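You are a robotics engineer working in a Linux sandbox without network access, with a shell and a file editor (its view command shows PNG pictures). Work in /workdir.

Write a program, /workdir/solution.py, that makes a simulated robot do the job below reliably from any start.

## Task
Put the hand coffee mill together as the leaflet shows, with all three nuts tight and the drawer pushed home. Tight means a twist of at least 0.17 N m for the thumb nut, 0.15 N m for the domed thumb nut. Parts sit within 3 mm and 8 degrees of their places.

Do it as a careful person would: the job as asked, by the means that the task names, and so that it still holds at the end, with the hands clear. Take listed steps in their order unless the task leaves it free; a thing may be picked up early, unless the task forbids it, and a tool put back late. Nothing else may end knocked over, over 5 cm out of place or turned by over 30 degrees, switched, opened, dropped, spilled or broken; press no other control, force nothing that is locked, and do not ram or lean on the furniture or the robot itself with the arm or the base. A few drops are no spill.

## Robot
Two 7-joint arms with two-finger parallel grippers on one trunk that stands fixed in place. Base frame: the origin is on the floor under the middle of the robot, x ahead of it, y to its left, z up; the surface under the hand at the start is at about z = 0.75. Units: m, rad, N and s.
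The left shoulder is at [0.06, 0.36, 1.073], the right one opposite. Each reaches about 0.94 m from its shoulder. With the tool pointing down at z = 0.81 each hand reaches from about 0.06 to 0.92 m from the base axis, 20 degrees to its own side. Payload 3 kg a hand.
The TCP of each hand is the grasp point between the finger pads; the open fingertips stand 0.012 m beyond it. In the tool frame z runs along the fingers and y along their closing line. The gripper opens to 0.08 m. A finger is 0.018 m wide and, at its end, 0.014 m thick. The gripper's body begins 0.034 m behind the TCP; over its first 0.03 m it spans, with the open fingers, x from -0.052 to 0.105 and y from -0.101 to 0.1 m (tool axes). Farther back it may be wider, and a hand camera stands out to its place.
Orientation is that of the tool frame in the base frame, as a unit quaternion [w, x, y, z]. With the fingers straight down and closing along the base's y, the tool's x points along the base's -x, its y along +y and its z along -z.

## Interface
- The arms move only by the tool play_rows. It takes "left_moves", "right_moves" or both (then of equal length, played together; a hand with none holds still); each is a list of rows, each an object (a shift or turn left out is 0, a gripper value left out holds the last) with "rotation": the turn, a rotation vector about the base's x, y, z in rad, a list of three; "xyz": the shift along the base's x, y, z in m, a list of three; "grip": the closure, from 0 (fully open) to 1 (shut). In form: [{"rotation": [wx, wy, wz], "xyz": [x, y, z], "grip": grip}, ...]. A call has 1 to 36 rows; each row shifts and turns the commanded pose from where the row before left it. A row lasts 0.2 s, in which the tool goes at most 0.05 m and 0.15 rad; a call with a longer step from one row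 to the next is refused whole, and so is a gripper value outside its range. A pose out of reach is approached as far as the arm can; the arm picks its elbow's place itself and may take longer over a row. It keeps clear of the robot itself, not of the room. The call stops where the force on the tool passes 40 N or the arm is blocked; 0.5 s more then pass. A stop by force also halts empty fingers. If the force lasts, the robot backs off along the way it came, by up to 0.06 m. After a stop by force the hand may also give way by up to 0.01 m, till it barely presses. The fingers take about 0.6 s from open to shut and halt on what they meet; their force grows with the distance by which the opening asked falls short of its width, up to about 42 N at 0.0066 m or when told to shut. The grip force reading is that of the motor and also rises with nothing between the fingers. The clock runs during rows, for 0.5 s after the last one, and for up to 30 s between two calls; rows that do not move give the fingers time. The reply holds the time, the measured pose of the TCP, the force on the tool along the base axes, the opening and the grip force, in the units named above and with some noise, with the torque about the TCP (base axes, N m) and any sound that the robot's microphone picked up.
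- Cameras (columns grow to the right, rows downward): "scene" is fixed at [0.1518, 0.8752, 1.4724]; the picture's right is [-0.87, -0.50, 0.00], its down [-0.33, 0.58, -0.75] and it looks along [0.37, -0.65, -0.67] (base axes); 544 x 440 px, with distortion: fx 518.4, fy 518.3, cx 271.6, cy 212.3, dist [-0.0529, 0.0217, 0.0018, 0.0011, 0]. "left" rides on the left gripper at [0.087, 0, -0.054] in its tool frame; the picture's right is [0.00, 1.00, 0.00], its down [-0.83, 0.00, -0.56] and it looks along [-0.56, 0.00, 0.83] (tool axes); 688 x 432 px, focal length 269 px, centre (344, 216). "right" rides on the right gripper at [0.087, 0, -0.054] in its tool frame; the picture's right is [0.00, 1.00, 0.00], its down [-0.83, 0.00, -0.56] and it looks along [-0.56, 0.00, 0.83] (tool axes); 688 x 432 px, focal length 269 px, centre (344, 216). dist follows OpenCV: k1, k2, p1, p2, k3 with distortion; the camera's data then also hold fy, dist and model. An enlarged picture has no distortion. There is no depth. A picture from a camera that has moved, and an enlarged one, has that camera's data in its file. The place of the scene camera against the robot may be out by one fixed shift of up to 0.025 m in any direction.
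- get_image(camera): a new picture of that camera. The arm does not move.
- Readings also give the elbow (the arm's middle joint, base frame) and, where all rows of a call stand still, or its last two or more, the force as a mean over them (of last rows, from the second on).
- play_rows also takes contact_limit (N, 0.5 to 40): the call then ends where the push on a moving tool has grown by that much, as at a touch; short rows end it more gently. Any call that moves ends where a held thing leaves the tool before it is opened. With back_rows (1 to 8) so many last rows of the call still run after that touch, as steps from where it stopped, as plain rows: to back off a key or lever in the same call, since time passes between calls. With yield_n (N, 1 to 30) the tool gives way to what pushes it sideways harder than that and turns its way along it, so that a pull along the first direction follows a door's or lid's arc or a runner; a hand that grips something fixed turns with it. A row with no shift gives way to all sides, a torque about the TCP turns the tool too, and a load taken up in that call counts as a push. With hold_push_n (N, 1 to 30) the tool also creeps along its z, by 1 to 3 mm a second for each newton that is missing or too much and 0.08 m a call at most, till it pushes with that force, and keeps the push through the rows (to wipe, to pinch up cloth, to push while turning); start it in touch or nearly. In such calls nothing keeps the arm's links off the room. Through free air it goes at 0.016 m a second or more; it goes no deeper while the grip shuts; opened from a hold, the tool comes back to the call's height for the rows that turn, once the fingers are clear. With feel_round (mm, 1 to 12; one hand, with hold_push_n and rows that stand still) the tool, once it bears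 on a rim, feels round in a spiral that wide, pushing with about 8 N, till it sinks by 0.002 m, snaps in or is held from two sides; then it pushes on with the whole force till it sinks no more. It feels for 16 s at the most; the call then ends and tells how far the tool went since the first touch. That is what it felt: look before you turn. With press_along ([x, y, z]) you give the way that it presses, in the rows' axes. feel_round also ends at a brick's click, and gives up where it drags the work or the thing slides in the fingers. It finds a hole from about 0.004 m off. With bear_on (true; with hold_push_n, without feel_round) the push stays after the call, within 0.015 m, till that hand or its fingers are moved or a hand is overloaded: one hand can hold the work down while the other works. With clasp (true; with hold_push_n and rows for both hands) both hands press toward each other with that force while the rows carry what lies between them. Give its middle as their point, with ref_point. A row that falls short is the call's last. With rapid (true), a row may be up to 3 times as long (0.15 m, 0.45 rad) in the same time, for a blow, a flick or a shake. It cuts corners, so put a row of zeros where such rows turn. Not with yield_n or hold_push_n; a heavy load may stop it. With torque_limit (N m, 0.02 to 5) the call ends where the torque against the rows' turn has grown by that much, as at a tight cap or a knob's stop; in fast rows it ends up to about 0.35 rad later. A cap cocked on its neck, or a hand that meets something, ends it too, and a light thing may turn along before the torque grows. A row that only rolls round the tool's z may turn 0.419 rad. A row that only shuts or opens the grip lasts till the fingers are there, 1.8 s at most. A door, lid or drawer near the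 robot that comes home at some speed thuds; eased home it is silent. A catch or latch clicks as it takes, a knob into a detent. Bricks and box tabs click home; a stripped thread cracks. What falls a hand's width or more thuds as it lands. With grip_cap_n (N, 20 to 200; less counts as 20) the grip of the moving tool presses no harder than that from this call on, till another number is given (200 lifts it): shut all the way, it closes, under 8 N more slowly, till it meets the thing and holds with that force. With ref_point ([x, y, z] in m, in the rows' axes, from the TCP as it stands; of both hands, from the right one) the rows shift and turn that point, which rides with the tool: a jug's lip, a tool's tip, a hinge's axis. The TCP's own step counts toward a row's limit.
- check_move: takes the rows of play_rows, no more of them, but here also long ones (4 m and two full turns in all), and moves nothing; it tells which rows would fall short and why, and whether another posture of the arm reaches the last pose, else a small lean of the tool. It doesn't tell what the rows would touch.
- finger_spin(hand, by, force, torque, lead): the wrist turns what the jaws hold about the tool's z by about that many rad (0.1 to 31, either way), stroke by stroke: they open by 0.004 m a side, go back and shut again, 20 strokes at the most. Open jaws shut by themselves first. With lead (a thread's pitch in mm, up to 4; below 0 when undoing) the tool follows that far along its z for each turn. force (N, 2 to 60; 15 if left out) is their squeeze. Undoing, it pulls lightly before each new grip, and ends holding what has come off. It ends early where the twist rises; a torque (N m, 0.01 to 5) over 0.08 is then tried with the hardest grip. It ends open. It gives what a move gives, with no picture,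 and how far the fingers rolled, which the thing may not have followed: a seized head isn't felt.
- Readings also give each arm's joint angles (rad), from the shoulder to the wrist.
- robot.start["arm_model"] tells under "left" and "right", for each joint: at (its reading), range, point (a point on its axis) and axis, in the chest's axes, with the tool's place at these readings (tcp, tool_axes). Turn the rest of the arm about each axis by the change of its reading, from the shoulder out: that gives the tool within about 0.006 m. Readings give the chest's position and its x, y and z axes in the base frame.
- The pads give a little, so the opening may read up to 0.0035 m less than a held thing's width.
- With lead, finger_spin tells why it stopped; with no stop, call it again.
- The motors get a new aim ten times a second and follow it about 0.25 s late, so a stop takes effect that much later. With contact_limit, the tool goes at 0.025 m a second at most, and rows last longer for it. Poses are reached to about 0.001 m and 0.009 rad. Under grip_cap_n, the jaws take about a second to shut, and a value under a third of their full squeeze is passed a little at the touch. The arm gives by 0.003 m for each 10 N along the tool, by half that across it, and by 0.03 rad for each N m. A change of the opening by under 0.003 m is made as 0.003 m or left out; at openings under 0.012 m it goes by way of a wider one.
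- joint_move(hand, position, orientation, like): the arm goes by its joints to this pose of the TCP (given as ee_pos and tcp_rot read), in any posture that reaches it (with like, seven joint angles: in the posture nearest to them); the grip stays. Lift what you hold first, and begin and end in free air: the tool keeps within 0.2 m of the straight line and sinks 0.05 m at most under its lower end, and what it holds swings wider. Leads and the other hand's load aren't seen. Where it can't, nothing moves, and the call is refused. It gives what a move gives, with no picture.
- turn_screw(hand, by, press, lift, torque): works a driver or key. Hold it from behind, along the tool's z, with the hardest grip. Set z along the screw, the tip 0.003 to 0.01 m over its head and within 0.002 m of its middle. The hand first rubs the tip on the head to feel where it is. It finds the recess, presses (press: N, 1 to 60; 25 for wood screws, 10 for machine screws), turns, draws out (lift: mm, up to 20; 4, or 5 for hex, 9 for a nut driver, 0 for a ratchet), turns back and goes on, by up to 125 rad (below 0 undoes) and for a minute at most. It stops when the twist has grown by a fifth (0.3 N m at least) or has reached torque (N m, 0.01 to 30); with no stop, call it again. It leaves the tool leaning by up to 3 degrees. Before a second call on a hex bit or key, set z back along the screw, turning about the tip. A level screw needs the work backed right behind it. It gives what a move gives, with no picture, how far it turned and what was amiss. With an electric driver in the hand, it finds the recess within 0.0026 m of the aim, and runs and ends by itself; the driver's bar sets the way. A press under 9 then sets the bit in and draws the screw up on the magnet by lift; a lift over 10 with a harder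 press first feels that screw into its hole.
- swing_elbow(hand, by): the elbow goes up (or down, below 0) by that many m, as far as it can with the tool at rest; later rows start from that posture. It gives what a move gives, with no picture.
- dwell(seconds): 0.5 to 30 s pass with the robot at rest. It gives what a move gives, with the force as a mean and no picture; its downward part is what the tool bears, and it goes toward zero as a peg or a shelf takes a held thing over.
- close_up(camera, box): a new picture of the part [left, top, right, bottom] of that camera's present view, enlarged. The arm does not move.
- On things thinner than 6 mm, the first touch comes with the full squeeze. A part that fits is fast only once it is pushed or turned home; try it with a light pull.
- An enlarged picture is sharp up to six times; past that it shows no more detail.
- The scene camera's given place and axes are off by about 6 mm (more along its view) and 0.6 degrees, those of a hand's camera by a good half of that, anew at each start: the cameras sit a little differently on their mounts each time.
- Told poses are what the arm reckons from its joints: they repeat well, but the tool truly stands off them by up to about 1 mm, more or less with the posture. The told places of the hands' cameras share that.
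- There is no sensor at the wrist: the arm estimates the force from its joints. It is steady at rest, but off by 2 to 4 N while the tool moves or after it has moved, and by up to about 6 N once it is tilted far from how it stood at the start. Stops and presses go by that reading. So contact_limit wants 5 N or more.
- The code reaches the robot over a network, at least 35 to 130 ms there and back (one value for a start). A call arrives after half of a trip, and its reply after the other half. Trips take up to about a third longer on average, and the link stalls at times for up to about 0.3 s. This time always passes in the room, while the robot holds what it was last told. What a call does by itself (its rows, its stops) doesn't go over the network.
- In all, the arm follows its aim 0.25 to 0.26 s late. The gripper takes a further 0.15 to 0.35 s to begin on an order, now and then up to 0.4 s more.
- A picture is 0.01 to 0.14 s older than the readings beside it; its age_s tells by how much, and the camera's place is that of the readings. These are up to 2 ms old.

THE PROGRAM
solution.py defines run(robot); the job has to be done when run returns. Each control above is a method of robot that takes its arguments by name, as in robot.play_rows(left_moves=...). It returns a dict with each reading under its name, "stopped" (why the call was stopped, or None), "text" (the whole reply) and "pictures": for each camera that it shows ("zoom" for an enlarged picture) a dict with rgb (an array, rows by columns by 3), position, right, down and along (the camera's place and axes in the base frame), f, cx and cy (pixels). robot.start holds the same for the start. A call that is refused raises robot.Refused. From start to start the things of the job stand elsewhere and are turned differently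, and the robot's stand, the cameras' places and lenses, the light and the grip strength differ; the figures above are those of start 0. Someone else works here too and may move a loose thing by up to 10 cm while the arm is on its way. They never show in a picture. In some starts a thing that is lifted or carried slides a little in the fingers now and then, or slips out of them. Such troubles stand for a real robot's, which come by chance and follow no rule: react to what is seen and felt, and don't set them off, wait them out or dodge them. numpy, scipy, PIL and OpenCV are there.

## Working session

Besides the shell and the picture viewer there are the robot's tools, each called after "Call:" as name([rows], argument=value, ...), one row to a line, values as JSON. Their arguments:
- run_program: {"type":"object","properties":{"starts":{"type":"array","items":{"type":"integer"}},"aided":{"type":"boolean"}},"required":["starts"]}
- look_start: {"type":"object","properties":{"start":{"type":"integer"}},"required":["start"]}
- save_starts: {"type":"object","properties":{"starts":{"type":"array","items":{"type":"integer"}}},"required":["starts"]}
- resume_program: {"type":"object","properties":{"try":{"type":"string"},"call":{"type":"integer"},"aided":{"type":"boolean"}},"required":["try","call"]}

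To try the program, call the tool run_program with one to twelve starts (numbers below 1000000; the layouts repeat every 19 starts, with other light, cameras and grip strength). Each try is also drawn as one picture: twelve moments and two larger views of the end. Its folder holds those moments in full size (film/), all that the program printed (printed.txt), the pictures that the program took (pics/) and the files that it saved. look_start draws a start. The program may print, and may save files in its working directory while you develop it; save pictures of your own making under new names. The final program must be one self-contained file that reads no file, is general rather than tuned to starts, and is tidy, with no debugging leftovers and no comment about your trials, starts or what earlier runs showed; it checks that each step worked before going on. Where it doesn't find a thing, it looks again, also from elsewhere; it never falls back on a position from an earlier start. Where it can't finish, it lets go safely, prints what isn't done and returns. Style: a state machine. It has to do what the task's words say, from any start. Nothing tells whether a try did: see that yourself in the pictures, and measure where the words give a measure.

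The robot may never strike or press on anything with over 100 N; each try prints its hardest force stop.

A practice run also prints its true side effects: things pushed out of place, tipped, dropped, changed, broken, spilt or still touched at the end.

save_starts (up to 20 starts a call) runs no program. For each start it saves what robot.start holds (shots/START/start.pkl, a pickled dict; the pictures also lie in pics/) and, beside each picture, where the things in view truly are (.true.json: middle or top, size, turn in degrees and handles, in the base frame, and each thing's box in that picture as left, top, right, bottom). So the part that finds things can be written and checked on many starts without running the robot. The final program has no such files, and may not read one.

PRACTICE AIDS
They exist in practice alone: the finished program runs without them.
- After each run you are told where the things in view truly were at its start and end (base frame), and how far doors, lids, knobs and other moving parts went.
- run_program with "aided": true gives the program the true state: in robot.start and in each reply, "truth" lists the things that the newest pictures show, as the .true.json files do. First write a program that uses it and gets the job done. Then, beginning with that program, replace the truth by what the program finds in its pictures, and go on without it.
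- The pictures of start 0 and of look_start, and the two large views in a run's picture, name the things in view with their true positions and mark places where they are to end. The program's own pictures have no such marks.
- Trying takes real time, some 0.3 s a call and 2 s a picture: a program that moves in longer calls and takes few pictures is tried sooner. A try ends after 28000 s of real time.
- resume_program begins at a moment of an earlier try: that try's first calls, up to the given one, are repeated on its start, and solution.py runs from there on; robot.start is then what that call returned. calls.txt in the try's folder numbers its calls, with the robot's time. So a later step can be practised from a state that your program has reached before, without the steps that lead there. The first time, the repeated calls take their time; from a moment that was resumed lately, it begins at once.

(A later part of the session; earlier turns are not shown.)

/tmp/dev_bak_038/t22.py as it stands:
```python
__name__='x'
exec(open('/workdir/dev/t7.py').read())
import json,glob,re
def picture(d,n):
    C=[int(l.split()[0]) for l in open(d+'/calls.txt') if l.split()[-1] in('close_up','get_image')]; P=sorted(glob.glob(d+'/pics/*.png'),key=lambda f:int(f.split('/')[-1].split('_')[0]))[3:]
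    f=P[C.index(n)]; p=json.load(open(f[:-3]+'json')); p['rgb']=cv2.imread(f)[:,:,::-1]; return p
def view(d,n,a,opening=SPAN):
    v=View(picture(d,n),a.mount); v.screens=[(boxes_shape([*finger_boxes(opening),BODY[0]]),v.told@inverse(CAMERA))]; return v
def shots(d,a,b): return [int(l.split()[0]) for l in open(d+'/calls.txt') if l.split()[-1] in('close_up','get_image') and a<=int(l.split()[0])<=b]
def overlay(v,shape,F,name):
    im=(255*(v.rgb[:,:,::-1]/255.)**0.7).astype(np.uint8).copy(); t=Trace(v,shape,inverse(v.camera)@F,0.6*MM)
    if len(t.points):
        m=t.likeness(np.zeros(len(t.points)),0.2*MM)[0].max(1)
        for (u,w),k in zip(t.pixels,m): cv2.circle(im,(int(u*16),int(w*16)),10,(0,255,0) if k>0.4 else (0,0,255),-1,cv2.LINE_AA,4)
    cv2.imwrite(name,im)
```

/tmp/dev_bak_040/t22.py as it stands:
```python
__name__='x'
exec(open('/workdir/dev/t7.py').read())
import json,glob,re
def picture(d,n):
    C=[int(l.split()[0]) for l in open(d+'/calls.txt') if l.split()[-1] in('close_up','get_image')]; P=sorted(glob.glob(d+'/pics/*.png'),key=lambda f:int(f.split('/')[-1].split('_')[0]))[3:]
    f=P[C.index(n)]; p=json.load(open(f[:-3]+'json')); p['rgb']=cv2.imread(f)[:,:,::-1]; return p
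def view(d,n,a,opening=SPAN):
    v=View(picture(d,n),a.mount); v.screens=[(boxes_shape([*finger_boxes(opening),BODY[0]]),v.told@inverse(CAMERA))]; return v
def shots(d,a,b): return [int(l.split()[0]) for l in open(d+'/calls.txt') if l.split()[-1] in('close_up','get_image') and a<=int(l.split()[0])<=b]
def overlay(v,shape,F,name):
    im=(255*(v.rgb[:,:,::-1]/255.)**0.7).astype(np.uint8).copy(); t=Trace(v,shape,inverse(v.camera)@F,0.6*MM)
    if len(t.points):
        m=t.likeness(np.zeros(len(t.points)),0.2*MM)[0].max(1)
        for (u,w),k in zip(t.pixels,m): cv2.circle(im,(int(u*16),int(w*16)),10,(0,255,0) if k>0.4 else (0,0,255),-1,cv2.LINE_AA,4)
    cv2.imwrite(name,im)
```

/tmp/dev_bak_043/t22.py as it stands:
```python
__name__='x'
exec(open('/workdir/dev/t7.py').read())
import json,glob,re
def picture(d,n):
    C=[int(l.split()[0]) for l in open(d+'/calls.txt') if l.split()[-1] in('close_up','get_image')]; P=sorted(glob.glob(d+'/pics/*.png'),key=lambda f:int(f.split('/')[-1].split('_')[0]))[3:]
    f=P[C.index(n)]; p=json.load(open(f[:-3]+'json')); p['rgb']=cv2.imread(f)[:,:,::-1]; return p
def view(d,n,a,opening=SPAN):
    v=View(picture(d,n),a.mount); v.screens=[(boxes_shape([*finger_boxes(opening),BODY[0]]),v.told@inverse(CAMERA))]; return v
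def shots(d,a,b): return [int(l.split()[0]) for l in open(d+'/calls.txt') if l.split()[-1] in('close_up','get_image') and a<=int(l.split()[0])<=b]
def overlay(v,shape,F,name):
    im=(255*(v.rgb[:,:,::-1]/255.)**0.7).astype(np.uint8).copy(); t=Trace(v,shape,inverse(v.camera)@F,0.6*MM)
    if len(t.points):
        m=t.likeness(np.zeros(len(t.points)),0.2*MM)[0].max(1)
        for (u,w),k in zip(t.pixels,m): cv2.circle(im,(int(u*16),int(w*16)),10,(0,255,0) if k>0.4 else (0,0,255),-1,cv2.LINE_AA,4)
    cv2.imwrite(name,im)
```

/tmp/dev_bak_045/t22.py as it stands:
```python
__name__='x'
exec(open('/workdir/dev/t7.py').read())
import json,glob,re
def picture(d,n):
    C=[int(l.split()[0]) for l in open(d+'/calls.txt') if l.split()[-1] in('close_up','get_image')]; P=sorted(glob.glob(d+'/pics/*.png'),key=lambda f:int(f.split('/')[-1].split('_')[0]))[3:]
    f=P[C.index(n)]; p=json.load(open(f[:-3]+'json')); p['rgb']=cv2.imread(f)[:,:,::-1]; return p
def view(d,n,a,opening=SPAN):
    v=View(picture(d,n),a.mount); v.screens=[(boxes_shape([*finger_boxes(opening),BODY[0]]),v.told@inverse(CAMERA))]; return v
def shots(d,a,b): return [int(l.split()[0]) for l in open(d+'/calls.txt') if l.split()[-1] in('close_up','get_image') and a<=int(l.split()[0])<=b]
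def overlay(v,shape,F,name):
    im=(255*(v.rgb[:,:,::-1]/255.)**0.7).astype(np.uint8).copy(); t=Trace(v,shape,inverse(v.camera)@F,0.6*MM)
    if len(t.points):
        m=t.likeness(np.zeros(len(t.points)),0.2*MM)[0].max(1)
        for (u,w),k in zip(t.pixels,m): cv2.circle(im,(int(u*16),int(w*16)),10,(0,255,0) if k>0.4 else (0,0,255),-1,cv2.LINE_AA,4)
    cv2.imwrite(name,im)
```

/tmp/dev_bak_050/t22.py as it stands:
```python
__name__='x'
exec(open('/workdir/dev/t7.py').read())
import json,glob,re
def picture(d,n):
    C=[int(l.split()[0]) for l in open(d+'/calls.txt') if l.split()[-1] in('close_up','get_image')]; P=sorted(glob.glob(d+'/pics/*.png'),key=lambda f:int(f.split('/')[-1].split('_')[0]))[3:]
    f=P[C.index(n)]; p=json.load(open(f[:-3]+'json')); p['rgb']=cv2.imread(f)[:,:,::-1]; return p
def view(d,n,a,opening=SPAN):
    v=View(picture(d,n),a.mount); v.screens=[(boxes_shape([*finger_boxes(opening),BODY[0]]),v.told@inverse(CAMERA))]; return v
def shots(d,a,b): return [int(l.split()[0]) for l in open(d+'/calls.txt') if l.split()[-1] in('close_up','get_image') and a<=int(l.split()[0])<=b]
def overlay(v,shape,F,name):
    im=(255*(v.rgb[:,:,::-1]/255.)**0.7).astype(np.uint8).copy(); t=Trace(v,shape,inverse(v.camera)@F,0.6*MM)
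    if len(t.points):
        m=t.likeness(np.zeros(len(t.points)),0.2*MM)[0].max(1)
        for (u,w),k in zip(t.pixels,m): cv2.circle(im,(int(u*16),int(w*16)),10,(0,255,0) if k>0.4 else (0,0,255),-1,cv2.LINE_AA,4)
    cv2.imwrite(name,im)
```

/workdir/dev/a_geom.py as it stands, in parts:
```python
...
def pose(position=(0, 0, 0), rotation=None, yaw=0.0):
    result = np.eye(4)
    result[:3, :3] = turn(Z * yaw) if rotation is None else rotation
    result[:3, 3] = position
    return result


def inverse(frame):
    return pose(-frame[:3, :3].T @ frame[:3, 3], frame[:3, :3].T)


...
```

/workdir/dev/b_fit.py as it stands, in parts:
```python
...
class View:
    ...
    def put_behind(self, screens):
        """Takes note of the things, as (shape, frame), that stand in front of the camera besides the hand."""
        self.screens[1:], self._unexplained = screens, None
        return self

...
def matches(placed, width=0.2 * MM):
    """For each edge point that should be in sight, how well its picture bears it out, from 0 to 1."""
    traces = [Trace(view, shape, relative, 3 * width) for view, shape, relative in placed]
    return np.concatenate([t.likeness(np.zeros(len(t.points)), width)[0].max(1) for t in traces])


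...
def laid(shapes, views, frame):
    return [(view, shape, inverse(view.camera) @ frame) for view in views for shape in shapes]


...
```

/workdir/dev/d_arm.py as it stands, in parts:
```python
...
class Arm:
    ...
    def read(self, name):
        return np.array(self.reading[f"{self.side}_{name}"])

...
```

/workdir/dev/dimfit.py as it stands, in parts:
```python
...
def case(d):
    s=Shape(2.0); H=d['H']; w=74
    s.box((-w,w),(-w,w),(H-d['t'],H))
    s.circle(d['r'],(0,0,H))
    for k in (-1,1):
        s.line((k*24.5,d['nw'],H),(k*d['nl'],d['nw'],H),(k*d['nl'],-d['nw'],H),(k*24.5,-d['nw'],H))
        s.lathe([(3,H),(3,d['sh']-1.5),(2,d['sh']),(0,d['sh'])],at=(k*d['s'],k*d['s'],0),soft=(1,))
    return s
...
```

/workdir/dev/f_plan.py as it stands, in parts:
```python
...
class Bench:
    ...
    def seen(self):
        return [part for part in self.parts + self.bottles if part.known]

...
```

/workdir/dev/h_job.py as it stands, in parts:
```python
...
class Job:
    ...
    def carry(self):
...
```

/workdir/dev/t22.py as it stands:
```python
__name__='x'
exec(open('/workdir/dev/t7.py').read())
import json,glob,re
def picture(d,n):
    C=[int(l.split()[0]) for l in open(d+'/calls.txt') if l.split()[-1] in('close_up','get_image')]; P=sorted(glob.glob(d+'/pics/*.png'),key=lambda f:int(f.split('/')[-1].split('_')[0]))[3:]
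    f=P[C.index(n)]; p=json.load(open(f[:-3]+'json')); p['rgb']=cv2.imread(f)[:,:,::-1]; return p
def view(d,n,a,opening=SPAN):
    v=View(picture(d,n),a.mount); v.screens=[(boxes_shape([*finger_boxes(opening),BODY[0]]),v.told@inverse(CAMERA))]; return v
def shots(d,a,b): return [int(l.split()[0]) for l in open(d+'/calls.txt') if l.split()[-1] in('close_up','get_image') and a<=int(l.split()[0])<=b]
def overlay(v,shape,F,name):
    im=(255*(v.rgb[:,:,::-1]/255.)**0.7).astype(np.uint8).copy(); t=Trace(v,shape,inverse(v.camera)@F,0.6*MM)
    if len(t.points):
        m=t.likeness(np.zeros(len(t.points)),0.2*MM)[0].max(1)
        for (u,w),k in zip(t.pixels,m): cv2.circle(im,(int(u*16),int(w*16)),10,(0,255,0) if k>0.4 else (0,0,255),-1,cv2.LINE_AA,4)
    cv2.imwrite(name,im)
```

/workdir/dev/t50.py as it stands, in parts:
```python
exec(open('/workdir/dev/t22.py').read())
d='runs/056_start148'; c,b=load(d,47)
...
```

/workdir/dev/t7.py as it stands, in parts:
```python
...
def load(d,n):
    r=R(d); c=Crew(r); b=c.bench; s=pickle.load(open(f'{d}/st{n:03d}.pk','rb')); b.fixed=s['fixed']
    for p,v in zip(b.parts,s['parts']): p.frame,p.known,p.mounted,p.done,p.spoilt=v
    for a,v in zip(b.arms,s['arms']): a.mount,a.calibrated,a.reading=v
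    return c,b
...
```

```bash
cd /workdir && cat dev/f_plan.py
```

```text
# --------------------------------------------------------------------------- planning

LEANS = (0, 0.3, -0.3, 0.55, -0.45, 0.8, 0.9)
HOVER = 45 * MM             # how far over a grasp the hand stops to look
RUN_UP = 20 * MM            # how far before the drawer's knob it begins its push
OUTLOOK = 90 * MM           # how far over that place it has both the drawer and the case in view
RISE, CLEAR = 20 * MM, 30 * MM      # how far it rises with a part that it has taken, and from one that it has let go
SKIM = 1.2 * MM             # how near the fingertips go to what a part lies on
LEAST_ROOM, AMPLE_ROOM = 3 * MM, 15 * MM
CAUTIONS = (1, 0.5, 0.2)    # the shares of these margins that are tried in turn
TO_TAKE, TO_LET_GO = 13 * MM, 9 * MM        # how much wider than a part the fingers open
SCREW_OPENING, KNOB_OPENING = 33 * MM, 30 * MM
DRAWER_LANE = np.array([[(-48, -234, 5), (48, -64, 60)]]) * MM
FAIR_SWEEP, LEAST_SWEEP = 0.85, 0.3         # of one stroke on a nut, rad
# How the case may wander on the table while the nuts are tightened.
DRIFTS = [np.r_[6 * MM * shift, 0.07 * side * Z] for shift, side in ((X, 1), (-Y, 1), (Y, -1), (-X, -1))]
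SHUNT = 25 * MM             # how far the mill is pushed at a time to get at a part beside it
STAND_OFF = 0.1             # from how far the second hand comes in to stop the crank
KNOB_ROOM = 0.5             # and how far round the mill from the crank's knob it has to do so, rad

# A hand's hold on a part: the tool's pose in the part's axes, and the width between the fingers.
Hold = namedtuple("Hold", "arm part grip width")
# A part's way from a hold to a goal, which is its entry on the mill or else a place on the table.
Move = namedtuple("Move", "hold goal fitting")
# A push on a part with the shut fingers, from one tool pose to another.
Shove = namedtuple("Shove", "arm part start end")


def first(findings):
    return next(filter(None, findings), None)


def lowest(shape, frame):
    return (shape.cloud @ frame[2, :3]).min() + frame[2, 3]


def grasps(part, frame, fitting):
    """The grips on a part that lies at a frame, as (cost, grip, width), the cheapest first."""
    found, floor = [], lowest(part.shape, frame) + SKIM
    for number, pinch in enumerate(part.pinches):
        if fitting and not pinch.fits:
            continue
        if pinch.closings is not None:
            closings = [frame[:3, :3] @ closing for closing in pinch.closings]
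        elif abs(frame[2, 2]) > 0.95:
            closings = [frame[:3, :3] @ level(2 * math.pi * k / ROUND) for k in range(ROUND)]
        else:
            closings = [side * unit(np.cross(frame[:3, 2], Z)) for side in (-1, 1)]
        x, y, z = carry(frame, np.array(pinch.centre) * MM)
        for closing, lean, deeper in product(closings, LEANS, (0, 4)):
            tip = z - (pinch.depth + deeper) * MM
            if abs(closing[2]) < 0.3 and not (deeper and (tip < floor - 2 * MM or frame[2, 2] > 0.95)):
                tool = stance((x, y, max(tip, floor) + tip_drop(lean)), math.atan2(-closing[0], closing[1]), lean)
                found.append(((12 * abs(lean) + 0.5 * number) * MM, inverse(frame) @ tool, pinch.width * MM))
    return sorted(found, key=lambda entry: entry[0])


def rough_grasps(part, frame):
    """Grips from any side on whatever of a part lies between the pads; they only serve to get it out of a corner."""
    cloud = carry(frame, part.shape.cloud)
    x, y, z = cloud.mean(0)
    for lean, k in product(LEANS, range(ROUND)):
        tool = stance((x, y, max(z - 6 * MM, cloud[:, 2].min() + SKIM) + tip_drop(lean)), 2 * math.pi * k / ROUND, lean)
        inside = carry(inverse(tool), cloud)
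        across = inside[((inside > FINGER[0, 0]) & (inside < FINGER[0, 1]))[:, ::2].all(1), 1]
        if len(across) and np.ptp(across) < SPAN - TO_LET_GO:
            grip = inverse(frame) @ tool @ pose(Y * (across.min() + across.max()) / 2)
            yield (12 * abs(lean) + 20) * MM + 0.3 * np.ptp(across), grip, np.ptp(across)


def least_room(start, end, opening, cloud):
    """The hand's least room on a straight way, which is tried more closely if there is little."""
    for stride in (16.1 * MM, 5.4 * MM):
        gap = min(room(tool, opening, cloud) for tool in between(start, end, stride=stride))
        if not 0 < gap < 8 * MM:
            break
    return gap


def straddles(part, frame, tool, width):
    """Whether the open hand can come down over a part and close on nothing but the place meant."""
    cloud = carry(inverse(tool) @ frame, part.shape.cloud)
    return (gap_to_boxes(cloud, finger_boxes(width + 1.5 * MM), MM) > 0
            and gap_to_boxes(cloud, HULL, 4 * MM) > 2.5 * MM
            and all(gap_to_boxes(cloud - tool[2, :3] * rise, finger_boxes(min(width + TO_TAKE, SPAN)), MM) > 0.3 * MM
                    for rise in (0, 10 * MM, 25 * MM)))


def toppled(shape, rotation, axis):
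    """How a shape that is let go in this orientation comes to lie, rolling about a level axis; None if in doubt."""
    angles = np.radians(np.arange(-120, 121, 2))
    ups = np.array([rotation.T @ turn(-axis * angle) @ Z for angle in angles])
    heights = -((shape.cloud - shape.cloud.mean(0)) @ ups.T).min(0)
    ends = []
    for i in (len(angles) // 2 - 2, len(angles) // 2 + 2):
        while 0 < i < len(angles) - 1 and min(heights[i - 1], heights[i + 1]) < heights[i]:
            i += 1 if heights[i + 1] < heights[i - 1] else -1
        ends.append(angles[i])
    return turn(axis * ends[0]) @ rotation if abs(ends[0] - ends[1]) < 0.05 else None


def covered(points, cloud, margin):
    """Which points lie beside a cloud, seen from above, and not much higher than it."""
    near = cKDTree(cloud[:, :2]).query(points[:, :2], distance_upper_bound=margin)[0] < margin
    return near & (points[:, 2] < cloud[:, 2].max() + 0.06)


def longest_run(flags):
    """The start and the length of the longest run of true flags round a circle."""
    best = (0, 0)
    for start in range(len(flags)):
        length = next((k for k in range(len(flags)) if not flags[(start + k) % len(flags)]), len(flags))
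        best = max(best, (length, start))
    return best[::-1]


class Bench:
    """What is known of the table top, and the ways that the arms can take over it."""

    def __init__(self, left, right):
        self.left, self.right = self.arms = left, right
        self.parts = mill_parts()
        self.case, self.spindle, self.ring, self.hopper, *self.nuts, self.collar, self.crank, self.dome, self.drawer = \
            self.parts
        self.bottles = []
        self.fixed = np.zeros((0, 3))       # everything on the table that is no part of the mill
        self.cruise = 0                     # the least height of a way, raised when a hand has met something unseen
        self.kept_side = math.nan           # the side of the mill that the crank's knob has to leave free
        self.caution = 1                    # see CAUTIONS

    def other(self, arm):
        return self.right if arm is self.left else self.left

    def safest(self, search):
        """The first thing that a search comes up with, under ever smaller margins; None if there is none."""
        for self.caution in CAUTIONS:
            found = first(search())
            if found:
                return found
        self.caution = 1
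        return None

    def bulk(self, part, frame):
        """A cloud over a part. Under the mounted crank it reaches down, as no hand can get past it to go there."""
        cloud = carry(frame, part.shape.cloud)
        drops = (0.04, 0.08) if part is self.crank and frame[2, 3] > TABLE + 0.14 else ()
        return np.vstack([cloud, *(cloud[::3] - Z * drop for drop in drops)])

    def cloud(self, *without):
        there = (part for part in self.parts if part.frame is not None and part not in without)
        return np.vstack([self.fixed, *(self.bulk(part, part.frame) for part in there)])

    def seen(self):
        return [part for part in self.parts + self.bottles if part.known]

    def loose(self):
        return [part for part in self.parts if part.known and not part.mounted and part is not self.case]

    def raise_skyline(self, points):
        """Takes those points of a relief for fixed things that lie on no known part."""
        for part in self.seen():
            points = points[~covered(points, part.cloud, 20 * MM)]
        bottles = (carry(bottle.frame, bottle.shape.cloud * (1.2, 1.2, 1.03)) for bottle in self.bottles)
        self.fixed = np.vstack([skyline(points), *bottles])

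    def note(self, part, frame):
        """Takes note of where a part lies; what was taken for a fixed thing there is that part."""
        if part is self.case:
            self.place_case(frame)
        part.frame, part.known = frame, True
        self.fixed = self.fixed[~covered(self.fixed, part.cloud, 12 * MM)]

    def clear_round(self, part):
        """Forgets the low fixed things that seem to hem a part in: the skyline is coarse, and fingers feel their way."""
        self.fixed = self.fixed[~covered(self.fixed, part.cloud, 35 * MM) | (self.fixed[:, 2] > TABLE + 0.045)]

    def place_case(self, frame):
        for part in self.parts:
            if part.mounted:
                part.frame = frame @ inverse(self.case.frame) @ part.frame
        self.case.frame = frame

    def entries(self, part):
        """The poses, all alike, in which a part can enter the mill."""
        entry, count = self.case.frame @ part.entry, part.symmetry
        if part is self.crank:
            entry, count = pose(entry[:3, 3], yaw=yaw_of(self.spindle.frame)), 4
        return [entry @ pose(yaw=2 * math.pi * k / count) for k in range(count)]

    def nearest_entry(self, part):
        return min(self.entries(part), key=lambda entry: np.linalg.norm(turn_between(part.frame, entry)))

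    def way(self, part):
        return self.case.frame[:3, :3] @ part.way

    def home(self, part):
        """The pose of a part that has been screwed or pushed on from its entry."""
        return shifted(self.case.frame @ part.entry, -self.way(part) * part.rest_of_way * MM)

    def on_way(self, part, frame):
        """The upright pose on a part's way into the mill that is nearest to a frame."""
        place, way = inverse(self.case.frame) @ frame, np.array(part.way)
        position = part.entry[:3, 3] + way * ((place - part.entry)[:3, 3] @ way)
        return self.case.frame @ pose(position, yaw=yaw_of(place))

    def hanging(self, frame):
        """The drawer's pose once it has tipped from a frame over the plinth's edge, as it does if too little is in."""
        return pivoted(frame, carry(self.case.frame, np.array([0, -73.5, 12]) * MM), self.case.frame[:3, 0] * 0.15)

    def outward(self, part):
        """The way out from that side of the case which is nearest to a part."""
        x, y, _ = carry(inverse(self.case.frame), part.middle())
        return level(yaw_of(self.case.frame) + round(2 * math.atan2(y, x) / math.pi) * math.pi / 2)

    def way_free(self):
        """The shift that takes the drawer out from under the case's top, if any of it lies there."""
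        inside, way = carry(inverse(self.case.frame), self.drawer.cloud), self.outward(self.drawer)
        under = self.drawer.cloud[(np.abs(inside) < (0.075, 0.075, 0.07)).all(1)]
        return way * (0.08 - (under - self.case.frame[:3, 3]) @ way).max(initial=0)

    def admit(self, part):
        """Counts a part as mounted if it was seen at its entry or on its way home from there, and tells whether so."""
        place = inverse(self.case.frame) @ part.frame
        off, way = place[:3, 3] - part.entry[:3, 3], np.array(part.way)
        beside, askew, short = (15 * MM, 0.15, 66 * MM) if part is self.drawer else (3 * MM, 4, part.slack + 1 * MM)
        part.mounted = bool(part.known and np.linalg.norm(np.cross(off, way)) < beside and tilt_of(place) < 0.25
                            and abs(yaw_of(place)) < askew and -(part.rest_of_way + 3) * MM < off @ way < short)
        if part.mounted:
            part.done = not part.rest_of_way
            part.frame = shifted(self.on_way(part, part.frame), -self.way(part) * (off @ way if part.done else 0))
        return part.mounted

    # ---- taking and placing

    def ease(self, arm, tools, opening, cloud):
        """A score for the room and the reach of an arm along these tool poses and up from the last of them; None
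        if it lacks either."""
        gap, hand = room(tools[0], opening, cloud), carry(tools[0], [0 * Z, WRIST[1]])
        others = (self.other(arm).parking[:3, 3], self.other(arm).pivots[0])
        if gap < self.caution * LEAST_ROOM or cKDTree(hand[:, :2]).query(np.array(others)[:, :2])[0].min() < 0.27:
            return None
        slack = 0.6
        for tool in tools:
            joints = arm.solve(tool)
            if joints is None or arm.forearm_room(joints, cloud) < self.caution * AMPLE_ROOM:
                return None
            slack = min(slack, arm.slack(joints))
        legs = zip(tools, [*tools[1:], shifted(tools[-1], Z * 0.064)])
        if any(least_room(*leg, opening, cloud) < self.caution * LEAST_ROOM for leg in legs):
            return None
        return min(gap, AMPLE_ROOM) + 10 * MM * slack

    def taking(self, hold, frame, cloud):
        tool = frame @ hold.grip
        tried = any(apart(tool, other) < 5 * MM and np.allclose(tool, other, atol=0.2) for other in hold.part.spoilt)
        if tried or not straddles(hold.part, frame, tool, hold.width):
            return None
        return self.ease(hold.arm, [tool, shifted(tool, Z * HOVER)], min(hold.width + TO_TAKE, SPAN), cloud)

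    def holds(self, arms, part, cloud, anyhow=False):
        """The holds in which these arms can take a part where it lies, each with its score."""
        grips = [*grasps(part, part.frame, False), *(rough_grasps(part, part.frame) if anyhow else ())]
        for arm, (cost, grip, width) in product(arms, grips):
            hold = Hold(arm, part, grip, width)
            ease = self.taking(hold, part.frame, cloud)
            if ease is not None:
                yield hold, ease - cost

    def landing(self, hold, cloud, scores):
        """The best entry for a held part, with its score; scores keeps what was worked out before."""
        back, best = self.way(hold.part) * hold.part.gates[0] * MM, (None, None)
        for entry in self.entries(hold.part):
            tool = entry @ hold.grip
            if tool[2, 2] > -0.1 or hold.part is self.crank and abs(wrap(yaw_of(entry) - self.kept_side)) < KNOB_ROOM + 0.1:
                continue
            key = (hold.arm.side, *np.round(tool[:3] * [30, 30, 30, 1000]).astype(int).flat)
            if key not in scores:
                tools = [shifted(tool, way) for way in (0 * Z, Z * CLEAR, back + Z * CLEAR, back)]
                scores[key] = self.ease(hold.arm, tools, hold.width + TO_LET_GO, cloud)
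            if scores[key] is not None and (best[0] is None or scores[key] > best[0]):
< truncated lines 283-393 >
... self.arms for grasp in grasps(part, part.frame, False))
            righting = [hold for hold in holds if self.rights(hold)]
            move = first(self.staged(arm, part, rightable) for arm in self.arms)
        return move

    def hindrances(self, part):
        """The loose parts but for which a part could be moved onward."""
        near = {other: other.frame for other in self.loose() if other is not part
                and min(np.linalg.norm(other.middle() - one.middle()) for one in (part, self.case)) < 0.25}
        for other in near:
            other.frame = None
        move = near and self.onward(part)
        for other, frame in near.items():
            other.frame = frame
        return [other for other in near if move and (self.taking(move.hold, part.frame, other.cloud) is None
                                                     or move.fitting and not self.landing(move.hold, other.cloud, {})[0])]

    def moves(self, part):
        """Moves that serve to bring a part to its place, the better kinds first; None for a kind that has none."""
        if self.caution == CAUTIONS[-1]:
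            self.clear_round(part)
        if part in (self.spindle, self.hopper):
            yield from (self.aside(other) for other in self.loose() if other is not part and self.barred(other, other))
        yield self.onward(part)
        yield from map(self.aside, self.hindrances(part))
        place = part.middle()
        if self.caution < 1 and np.linalg.norm(self.free_spots(place, self.cloud(part))[0] - place[:2]) > 0.05:
            yield self.aside(part)

    def strokes(self, part, own, cloud, aim, shift):
        """The shoves by which shut fingers, and no more of the hand, move a part with its own cloud by a shift."""
        for lean, arm, heading in product(LEANS, self.arms, np.arange(12) * math.pi / 6):
            tool = stance(aim + Z * tip_drop(lean), heading, lean)
            starts = (shifted(tool, -unit(shift) * back) for back in np.arange(0.012, 0.13, 0.004))
            start = next((one for one in starts if gap_to_boxes(carry(inverse(one), own), finger_boxes(0)) > 4 * MM), None)
            if start is not None and gap_to_boxes(carry(inverse(start), own), HULL) > 10 * MM:
                end = shifted(start, shift + unit(shift) * 5 * MM)
                if (self.ease(arm, [start, shifted(start, Z * HOVER)], 0, np.vstack([cloud, own]))
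                        and self.ease(arm, [start, end], 0, cloud)):
                    yield Shove(arm, part, start, end)

    def mill_shoves(self, part):
        """Shoves that push the mill, by the edge of its top, away from a part on the table that it hems in."""
        frame, mill = self.case.frame, [self.case, *(one for one in self.parts if one.mounted)]
        way = -self.outward(part)
        ahead = carry(inverse(shifted(frame, way * SHUNT)), self.fixed)
        if (lowest(part.shape, part.frame) < TABLE + 5 * MM and gap_to_boxes(ahead, self.case.shape.bounds[None]) > 5 * MM
                and any(self.holds(self.arms, part, self.cloud(part, *mill)))
                and not any(self.holds(self.arms, part, self.cloud(part)))):
            yield from self.strokes(self.case, np.vstack([self.bulk(one, one.frame) for one in mill]), self.cloud(*mill),
                                    carry(frame, Z * (LID - 14) * MM) - way * 0.07, way * SHUNT)

    def shoves(self, part):
        """Shoves that get a part free of the mill, or else push its upper half: toward a free place, across its
        length, and so as to tip it onto its foot."""
        yield from self.mill_shoves(part)
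        own, cloud = part.cloud, self.cloud(part)
        foot, top = own[:, 2].min(), own[:, 2].max()
        aim = np.array([*own[own[:, 2] > (foot + top) / 2, :2].mean(0), (foot + top) / 2 - 2 * MM])
        wish = 0.04 * unit(np.array([*self.free_spots(aim, cloud)[0], aim[2]]) - aim) - (top - foot) * part.frame[:3, 2]
        length, beside = (0.045 if foot < TABLE + 0.02 else 0.02), cKDTree(cloud[cloud[:, 2] > foot + 5 * MM])
        for way in sorted(map(level, np.arange(16) * math.pi / 8), key=lambda way: -way @ wish - np.ptp(own @ np.cross(Z, way))):
            gaps = [beside.query(own + way * share * length)[0].min() for share in (0, 0.5, 1)]
            if min(gaps) >= min(gaps[0] - 1 * MM, 10 * MM):
                yield from self.strokes(part, own, cloud, aim, way * length)

    # ---- screwing and pushing

    @staticmethod
    def screw_tool(part, position, heading):
        pinch = part.pinches[0]
        return stance(position + Z * ((pinch.centre[2] - pinch.depth) * MM + tip_drop(0)), heading)

    def window(self, part, cloud, least, need=6 * MM):
        """The heading at which a stroke on a nut begins and how far it can go from there; None if too little."""
        home, step, flags, need = self.home(part)[:3, 3], 2 * math.pi / 42, [], self.caution * need
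        for k in range(42):
            tool = self.screw_tool(part, home, -k * step)
            joints = self.left.solve(tool) if room(tool, SCREW_OPENING, cloud) > need else None
            flags.append(joints is not None and self.left.forearm_room(joints, cloud) > 0.7 * need)
        start, length = longest_run(flags)
        sweep = min((length - 1) * step, 1.8)
        return (-(start + (length - 1) / 2) * step + sweep / 2, sweep) if sweep > least else None

    def brakes(self, cloud, least=FAIR_SWEEP):
        """Poses in which the right hand's shut fingers stand in the way of the crank's knob, each with its side
        of the mill and the domed nut's window beside that hand."""
        centre = carry(self.case.frame, Z * 0.168)
        towards = self.right.bearing(centre) + math.pi
        for aside, lean in product((0, 0.3, -0.3, 0.6, -0.6, 0.9, -0.9, 1.2), (-1.0, -1.2, -0.8)):
            side = towards + aside
            tool = stance(centre + 0.085 * level(side) + Z * tip_drop(lean), side + math.pi, lean)
            if self.ease(self.right, [tool, tool @ pose(-Z * STAND_OFF)], 0, cloud):
                other = self.right.cloud(tool, self.right.solve(tool), 0)
                other = other[other[:, 2] > centre[2] + 0.02]
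                window = self.window(self.dome, np.vstack([cloud, other]), least, 22 * MM)
                if window:
                    yield tool, side, *window

    def pusher(self, cloud):
        """An arm, and the pose in which its shut fingers touch the knob of the drawer when that is home."""
        knob = self.home(self.drawer) @ pose(DRAWER_KNOB)
        back = self.way(self.drawer) * (self.drawer.rest_of_way * MM + RUN_UP)
        for arm, lean in product((self.left, self.right), (-0.45, 0.85)):
            tool = stance((0, 0, 0), -math.copysign(math.pi / 2, lean), lean)
            tool = knob @ shifted(tool, -carry(tool, (math.copysign(9.3, lean) * MM, 0, 12 * MM)))
            if self.ease(arm, [tool, shifted(tool, back), shifted(tool, back + Z * OUTLOOK)], 0, cloud):
                return arm, tool
        return None

    # ---- the case's place

    def can_land(self, part):
        """Whether some hold on the upright part would bring it onto the mill when its turn comes."""
        cloud, upright, scores = self.built(part), pose(Z * TABLE), {}
        return any(self.landing(Hold(arm, part, grip, width), cloud, scores)[0] for arm in self.arms
                   for _, grip, width in grasps(part, upright, True) if straddles(part, upright, upright @ grip, width))

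    def workable(self, frame, *leaving):
        """Whether every later step has room and is within reach with the case at this frame, once some parts are
        leaving its way."""
        if gap_to_boxes(carry(inverse(frame), self.fixed), DRAWER_LANE) < 4 * MM:
            return False
        before, self.case.frame = self.case.frame, frame
        answer = (all(self.window(nut, self.built(nut), FAIR_SWEEP) for nut in self.nuts)
                  and self.pusher(self.built(self.drawer)) and any(self.brakes(self.built(self.crank)))
                  and all(self.can_land(part) for part in (self.drawer, self.ring, self.hopper))
                  and not any(self.barred(part, self.spindle) for part in self.loose() if part not in leaving))
        self.case.frame = before
        return bool(answer)

    def roomy(self, frame, margin, *leaving):
        """Whether the case's place stays workable however the case may wander, with this margin."""
        return all(self.workable(nudged(frame, margin * drift), *leaving) for drift in (np.zeros(6), *DRIFTS))

    def shunts(self):
        """Places to which the bare case can go without passing over a fixed thing, each with the loose parts that
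        lie in its way; the least troublesome first."""
        start, loose = self.case.frame, self.loose()
        outline = self.case.shape.cloud[self.case.shape.cloud[:, 2] == 0]
        outline = outline[np.abs(outline).max(1) > 0.07][::2]
        clouds = [self.fixed, *(part.cloud for part in loose)]
        owners = np.repeat(np.arange(len(clouds) + 1), [*map(len, clouds), 1])
        tree, found = cKDTree(np.vstack(clouds)[:, :2]), []
        for x, y, swing in product(*start[:2, 3, None] + np.arange(-0.3, 0.31, 0.03), np.radians(range(-180, 180, 15))):
            if x > 0.38 and 0 < y < 0.5:
                goal = pose((x, y, TABLE), yaw=yaw_of(start) + swing)
                cost = apart(start, goal) + 0.06 * abs(swing)
                swept = np.vstack([carry(frame, outline) for frame in between(start, goal, swing, 0.015)])[:, :2]
                met = {*owners[tree.query(swept, distance_upper_bound=8 * MM)[1]],
                       *owners[tree.query(swept[-len(outline):], distance_upper_bound=22 * MM)[1]]}
                if 0 not in met:
                    in_way = [part for i, part in enumerate(loose) if i + 1 in met]
                    found.append((cost + 0.15 * len(in_way), goal, in_way))
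        return [entry[1:] for entry in sorted(found, key=lambda entry: entry[0])]

    def relocation(self):
        """The next move that serves to bring the bare case to a workable place."""
        case, cloud = self.case, self.cloud(self.case)
        holds = [hold for hold, _ in islice(self.holds([self.left], case, cloud), 8)]
        for goal, in_way in self.shunts():
            if not self.roomy(goal, 1.3, *in_way):
                continue
            for hold in holds:
                tool = goal @ hold.grip
                if self.ease(self.left, [tool, shifted(tool, Z * HOVER)], hold.width + TO_LET_GO, cloud):
                    lane = (carry(frame, case.shape.cloud) for frame in between(case.frame, goal))
                    move = self.aside(in_way[0], *lane) if in_way else Move(hold, goal, False)
                    if move:
                        return move
                    break
        return None

    # ---- ways through the air

    def viewpoints(self, arm, target, radius, heading, leans):
        """Tool poses near a heading whose camera has the ball of this radius round a target in plain sight."""
        cloud = self.cloud()
        around = cloud[np.linalg.norm(cloud - target, axis=1) > radius + 0.02]
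        for aside, lean in product(sorted(np.arange(-8, 8) * math.pi / 8, key=abs), leans):
            for distance in 1.2 * radius + np.array([0.15, 0.21, 0.28]):
                tool = stance((0, 0, 0), heading + aside, lean)
                tool = shifted(tool, target - carry(tool @ CAMERA, Z * distance))
                if (gap_to_rod(around, target, (tool @ CAMERA)[:3, 3], 4 * MM) > 0
                        and room(tool, SPAN, cloud, 1) > 22 * MM and self.ease(arm, [tool], SPAN, cloud)):
                    yield tool
                    break

    @staticmethod
    def passable(tool, opening, cloud, hold):
        """Whether a hand and its load, if any, keep well clear of the table and of a cloud."""
        if room(tool, opening, cloud, 1) < (AMPLE_ROOM if hold else 22 * MM):
            return False
        if hold is None:
            return tool[2, 3] > TABLE + 0.035
        frame, shape = tool @ inverse(hold.grip), hold.part.shape
        return (lowest(shape, frame) > TABLE + 12 * MM
                and gap_to_boxes(carry(inverse(frame), cloud), shape.bounds[None]) > 12 * MM)

    def path(self, arm, course, opening, cloud, hold):
        """A course, raised so that it leads a hand over everything; a load is kept low."""
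        start, *_, goal = poses = [arm.tool, *course]
        heights = [max(min(start[2, 3], goal[2, 3]) if hold else tool[2, 3], self.cruise) for tool in poses]
        for i, tool in enumerate(poses):
            while heights[i] < TABLE + 0.5 and not self.passable(at_height(tool, heights[i]), opening, cloud, hold):
                heights[i] += 0.008
        heights = np.array([max(heights[max(i - 1, 0):i + 2]) for i in range(len(poses))])
        heights[[0, -1]] = np.maximum(heights[[0, -1]], (start[2, 3], goal[2, 3]))
        heights = np.minimum(np.maximum.accumulate(heights), np.maximum.accumulate(heights[::-1])[::-1])
        raised = [arm.within_reach(at_height(tool, z), start, goal) for tool, z in zip(poses, heights)]
        way = [start]
        for tool in (*raised, goal):
            if not np.allclose(tool, way[-1], atol=1e-5):
                way += between(way[-1], tool, stride=0.045 if len(way) > 1 else 0.02)
        return way[1:]

    def detours(self, hold, goal):
        """Tool poses beside the mill, if the straight way to a goal off its axis would lead a load over it."""
        centre, cloud = self.case.frame[:3, 3] * (1, 1, 0), self.cloud(hold.part)
        start, end = (hold.part.middle(tool @ inverse(hold.grip)) * (1, 1, 0) - centre for tool in (hold.arm.tool, goal))
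        radius = min(np.linalg.norm(start), np.linalg.norm(end), 0.17) - 0.02
        if radius > 0.03 and gap_to_rod(np.zeros((1, 3)), start, end, radius) < 0:
            side = unit(unit(start) + unit(end))
            for way, out, rise in product((side, -side), (0.06, 0.09), (0.01, 0.04)):
                beside = shifted(goal, way * (radius + out) - end + Z * rise)
                if (beside[0, 3] > NEAR_EDGE + 0.1 and self.passable(beside, hold.width, cloud, hold)
                        and self.ease(hold.arm, [beside], hold.width, cloud)):
                    yield beside

    def route(self, arm, goal, righted, opening, cloud, hold):
        """A path that the arm can follow in a good posture, turning either way round; None if there is none."""
        short = wrap(heading_of(goal) - heading_of(arm.tool))
        for swing in (short, short - math.copysign(2 * math.pi, short)):
            course = arm.course(goal, swing, righted)
            if arm.track(course):
                way = self.path(arm, course, opening, cloud, hold)
                track = arm.track(way)
                if track and arm.comfortable(track[-1]) and all(arm.forearm_room(joints, cloud) > 0 for joints in track):
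                    return way
        return None
```

```bash
cd /workdir && cat > dev/t51.py <<'EOF'
exec(open('/workdir/dev/t22.py').read())
out=[]
for r in '043 045 046 050 056'.split():
  for d in sorted(glob.glob(f'runs/{r}_start*')):
    n=int(sorted(glob.glob(d+'/st*.pk'))[0][-6:-3]); 
    if n<45: continue
    c,b=load(d,n); F=b.case.frame
    if d.endswith('148'): F=F@pose(yaw=math.pi)
    S=shots(d,0,n); V=S[:18:3]+S[18:22]
    row=[]
    for k in V:
        v=view(d,k,b.left); v.put_behind([(p.shape,p.frame) for p in b.seen()])
        for j,name in((0,'F'),(2,'B')):
            G=F@pose(yaw=j*math.pi/2); m=matches(laid([c.opening],[v],G))
            if len(m)>10:
                e=carry(inverse(G),v.camera[:3,3])-(0,-.064,.03); dist=np.linalg.norm(e)
                out.append((d,k,name,len(m),m.mean(),dist,-e[1]/dist,v.f))
                row.append('%s%s n%d %.2f c%.2f'%(name,'*' if v.f>300 else '',len(m),m.mean(),-e[1]/dist))
    print(d[5:],' | '.join(row),flush=True)
pickle.dump(out,open('/tmp/or.pk','wb'))
EOF
OMP_NUM_THREADS=1 python3 dev/t51.py
```

```text
043_start104 F n71 0.94 c0.51 | B n44 0.20 c0.28 | B n44 0.29 c0.30 | F n35 0.66 c0.58 | F* n104 0.68 c0.58
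043_start105 F n16 0.49 c0.16 | F n49 0.93 c0.57 | F n104 0.69 c0.43 | F n11 0.96 c0.17 | B* n48 0.43 c0.33 | F* n104 0.74 c0.60
043_start106 B n104 0.17 c0.41 | F n18 0.28 c0.22 | B n48 0.63 c0.32 | F* n48 0.50 c0.33 | B* n104 0.30 c0.59
043_start108 F n21 0.40 c0.16 | F n13 0.60 c0.22 | F n32 0.79 c0.22 | F* n104 0.79 c0.58 | B* n46 0.49 c0.32
043_start109 F n28 0.66 c0.21 | F n14 0.29 c0.22 | F n28 0.62 c0.18 | B n13 0.50 c0.04 | F* n104 0.75 c0.58 | B* n104 0.19 c0.59
043_start110 B n104 0.16 c0.68 | B n31 0.49 c0.29 | B n12 0.35 c0.18 | B* n104 0.29 c0.59
043_start111 B n46 0.22 c0.30 | F n32 0.68 c0.21 | B* n104 0.24 c0.60 | F* n50 0.41 c0.34
043_start112 F n18 0.56 c0.18 | F n29 0.86 c0.24 | F n42 0.87 c0.22 | F* n104 0.93 c0.59 | B* n48 0.46 c0.33
043_start113 F n104 0.93 c0.53 | B n42 0.11 c0.28 | B n40 0.29 c0.29 | F* n104 0.79 c0.59
045_start114 B n97 0.22 c0.44 | F n104 0.84 c0.44 | F n39 0.90 c0.42 | B n104 0.15 c0.47 | F* n46 0.54 c0.31 | B* n104 0.27 c0.58
045_start115 B n11 0.26 c0.37 | B n104 0.15 c0.47 | F n104 0.70 c0.43 | B* n48 0.55 c0.33 | F* n104 0.76 c0.58
045_start116 F n104 0.93 c0.57 | B n38 0.33 c0.24 | B n48 0.30 c0.34 | F n58 0.83 c0.52 | F* n104 0.74 c0.59
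045_start117 F n40 0.74 c0.25 | F* n104 0.76 c0.60 | B* n48 0.43 c0.33
045_start118 B n104 0.12 c0.49 | F n46 0.86 c0.29 | B* n104 0.27 c0.57 | F* n28 0.75 c0.27
045_start119 B n104 0.16 c0.56 | B n104 0.40 c0.31 | F n104 0.73 c0.44 | B* n104 0.23 c0.61 | F* n104 0.66 c0.60
045_start120 F n79 0.86 c0.42 | B n104 0.12 c0.45 | B n49 0.19 c0.38 | F n98 0.64 c0.50 | B* n48 0.46 c0.33 | F* n104 0.67 c0.58
045_start121 F n30 0.73 c0.20 | F n28 0.56 c0.19 | F* n104 0.61 c0.58 | B* n48 0.43 c0.32
045_start122 F n79 0.85 c0.44 | B n64 0.09 c0.41 | B n78 0.12 c0.46 | F n104 0.71 c0.43 | F* n104 0.73 c0.60
045_start123 F n59 0.96 c0.51 | B n42 0.14 c0.27 | B n42 0.10 c0.30 | F n41 0.90 c0.57 | F* n104 0.73 c0.59
046_start124 F n18 0.55 c0.16 | F n49 0.95 c0.57 | F n104 0.95 c0.43 | F n12 0.93 c0.17 | B* n48 0.40 c0.33 | F* n104 0.83 c0.60
046_start125 B n104 0.15 c0.41 | F n14 0.23 c0.22 | B n48 0.44 c0.31 | F* n48 0.53 c0.33 | B* n104 0.33 c0.60
046_start126 F n104 0.38 c0.21 | F n54 0.03 c0.25 | F n104 0.34 c0.20 | B n104 0.23 c0.03 | B n54 0.25 c0.02 | F* n104 0.57 c0.58 | B* n104 0.18 c0.32
046_start127 F n21 0.59 c0.15 | F n13 0.76 c0.22 | F n30 0.80 c0.21 | F* n104 0.75 c0.58 | B* n46 0.49 c0.32
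046_start128 F n28 0.74 c0.21 | F n14 0.78 c0.22 | F n28 0.56 c0.18 | B n13 0.20 c0.04 | F* n104 0.87 c0.58 | B* n48 0.49 c0.33
046_start129 B n104 0.12 c0.68 | B n20 0.50 c0.28 | B n15 0.43 c0.19 | B* n104 0.25 c0.58
046_start130 B n48 0.23 c0.31 | F n34 0.72 c0.21 | B* n104 0.07 c0.60 | F* n50 0.41 c0.34
046_start131 F n18 0.43 c0.18 | F n26 0.71 c0.24 | F n42 0.86 c0.22 | F* n104 0.81 c0.59 | B* n48 0.57 c0.33
046_start132 F n104 0.91 c0.53 | B n42 0.15 c0.27 | B n40 0.12 c0.29 | F n14 0.47 c0.58 | F* n104 0.70 c0.59
046_start133 B n99 0.19 c0.44 | F n104 0.79 c0.44 | F n39 0.83 c0.42 | B n104 0.17 c0.47 | F* n46 0.62 c0.32 | B* n104 0.21 c0.57
046_start134 F n32 0.83 c0.42 | B n104 0.16 c0.47 | F n64 0.66 c0.42 | B* n48 0.40 c0.33 | F* n104 0.77 c0.59
046_start135 F n104 0.96 c0.57 | B n36 0.27 c0.24 | B n48 0.31 c0.34 | F n45 0.89 c0.52 | F* n104 0.51 c0.61
050_start136 F n38 0.79 c0.24 | F* n104 0.70 c0.58 | B* n48 0.38 c0.33
050_start137 B n104 0.28 c0.50 | B n13 0.13 c0.21 | F n48 0.82 c0.30 | B* n104 0.26 c0.61 | F* n46 0.88 c0.31
050_start138 F n14 0.16 c0.17 | B n104 0.14 c0.55 | B n74 0.56 c0.32 | F n104 0.48 c0.43 | B* n104 0.21 c0.59 | F* n104 0.68 c0.59
050_start139 F n71 0.89 c0.41 | B n65 0.09 c0.44 | B n38 0.27 c0.38 | F n78 0.60 c0.49 | B* n46 0.34 c0.32 | F* n104 0.75 c0.58
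050_start140 F n30 0.76 c0.20 | F n26 0.62 c0.18 | F* n104 0.76 c0.59 | B* n48 0.41 c0.33
050_start141 F n71 0.75 c0.44 | B n61 0.08 c0.41 | B n75 0.17 c0.46 | F n104 0.77 c0.43 | F* n104 0.81 c0.59
050_start142 F n61 0.83 c0.51 | B n44 0.20 c0.28 | B n38 0.30 c0.29 | F n37 0.51 c0.57 | F* n104 0.65 c0.59
050_start143 F n18 0.46 c0.17 | F n41 0.87 c0.57 | F n104 0.79 c0.43 | F n11 0.94 c0.17 | B* n48 0.44 c0.33 | F* n104 0.73 c0.59
050_start144 B n104 0.13 c0.43 | F n13 0.11 c0.21 | B n46 0.29 c0.31 | F* n48 0.54 c0.32 | B* n104 0.24 c0.59
050_start145 F n38 0.61 c0.23 | F n32 0.60 c0.21 | F* n104 0.87 c0.59 | B* n48 0.74 c0.33
050_start146 F n21 0.28 c0.16 | F n14 0.40 c0.22 | F n32 0.65 c0.22 | F* n104 0.75 c0.59 | B* n50 0.72 c0.34
050_start147 F n28 0.64 c0.21 | F n14 0.74 c0.23 | F n28 0.73 c0.18 | B n13 0.65 c0.04 | F* n104 0.83 c0.59 | B* n104 0.29 c0.59
056_start148 B n104 0.21 c0.68 | B n28 0.56 c0.29 | B n19 0.49 c0.18 | B* n104 0.32 c0.59
056_start149 B n46 0.27 c0.30 | F n32 0.70 c0.20 | B* n104 0.24 c0.59 | F* n48 0.45 c0.33
056_start150 F n16 0.53 c0.18 | F n29 0.62 c0.24 | F n42 0.85 c0.22 | F* n104 0.91 c0.59 | B* n48 0.56 c0.34
056_start151 F n104 0.88 c0.53 | B n42 0.32 c0.27 | B n42 0.33 c0.30 | F n26 0.71 c0.58 | F* n104 0.63 c0.59
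056_start152 B n104 0.26 c0.44 | F n104 0.77 c0.44 | F n53 0.94 c0.41 | B n104 0.21 c0.48 | F* n48 0.59 c0.33 | B* n104 0.29 c0.59
056_start153 F n22 0.80 c0.42 | B n104 0.11 c0.48 | F n104 0.71 c0.43 | B* n46 0.54 c0.32 | F* n104 0.70 c0.58
056_start154 F n104 0.70 c0.58 | B n36 0.28 c0.24 | B n48 0.29 c0.34 | F n65 0.80 c0.52 | F* n104 0.55 c0.57
056_start155 F n38 0.73 c0.24 | F* n104 0.80 c0.59 | B* n48 0.50 c0.33
056_start156 B n104 0.16 c0.48 | F n46 0.75 c0.29 | B* n104 0.28 c0.59 | F* n43 0.84 c0.29
056_start157 F n12 0.79 c0.16 | B n104 0.19 c0.55 | B n94 0.37 c0.31 | F n104 0.77 c0.43 | B* n104 0.28 c0.60 | F* n104 0.75 c0.60
056_start158 F n67 0.91 c0.42 | B n76 0.11 c0.44 | B n44 0.40 c0.39 | F n73 0.54 c0.49 | B* n46 0.49 c0.32 | F* n104 0.58 c0.58
056_start159 F n28 0.69 c0.20 | F n24 0.57 c0.18 | F* n104 0.81 c0.57 | B* n46 0.59 c0.32
```

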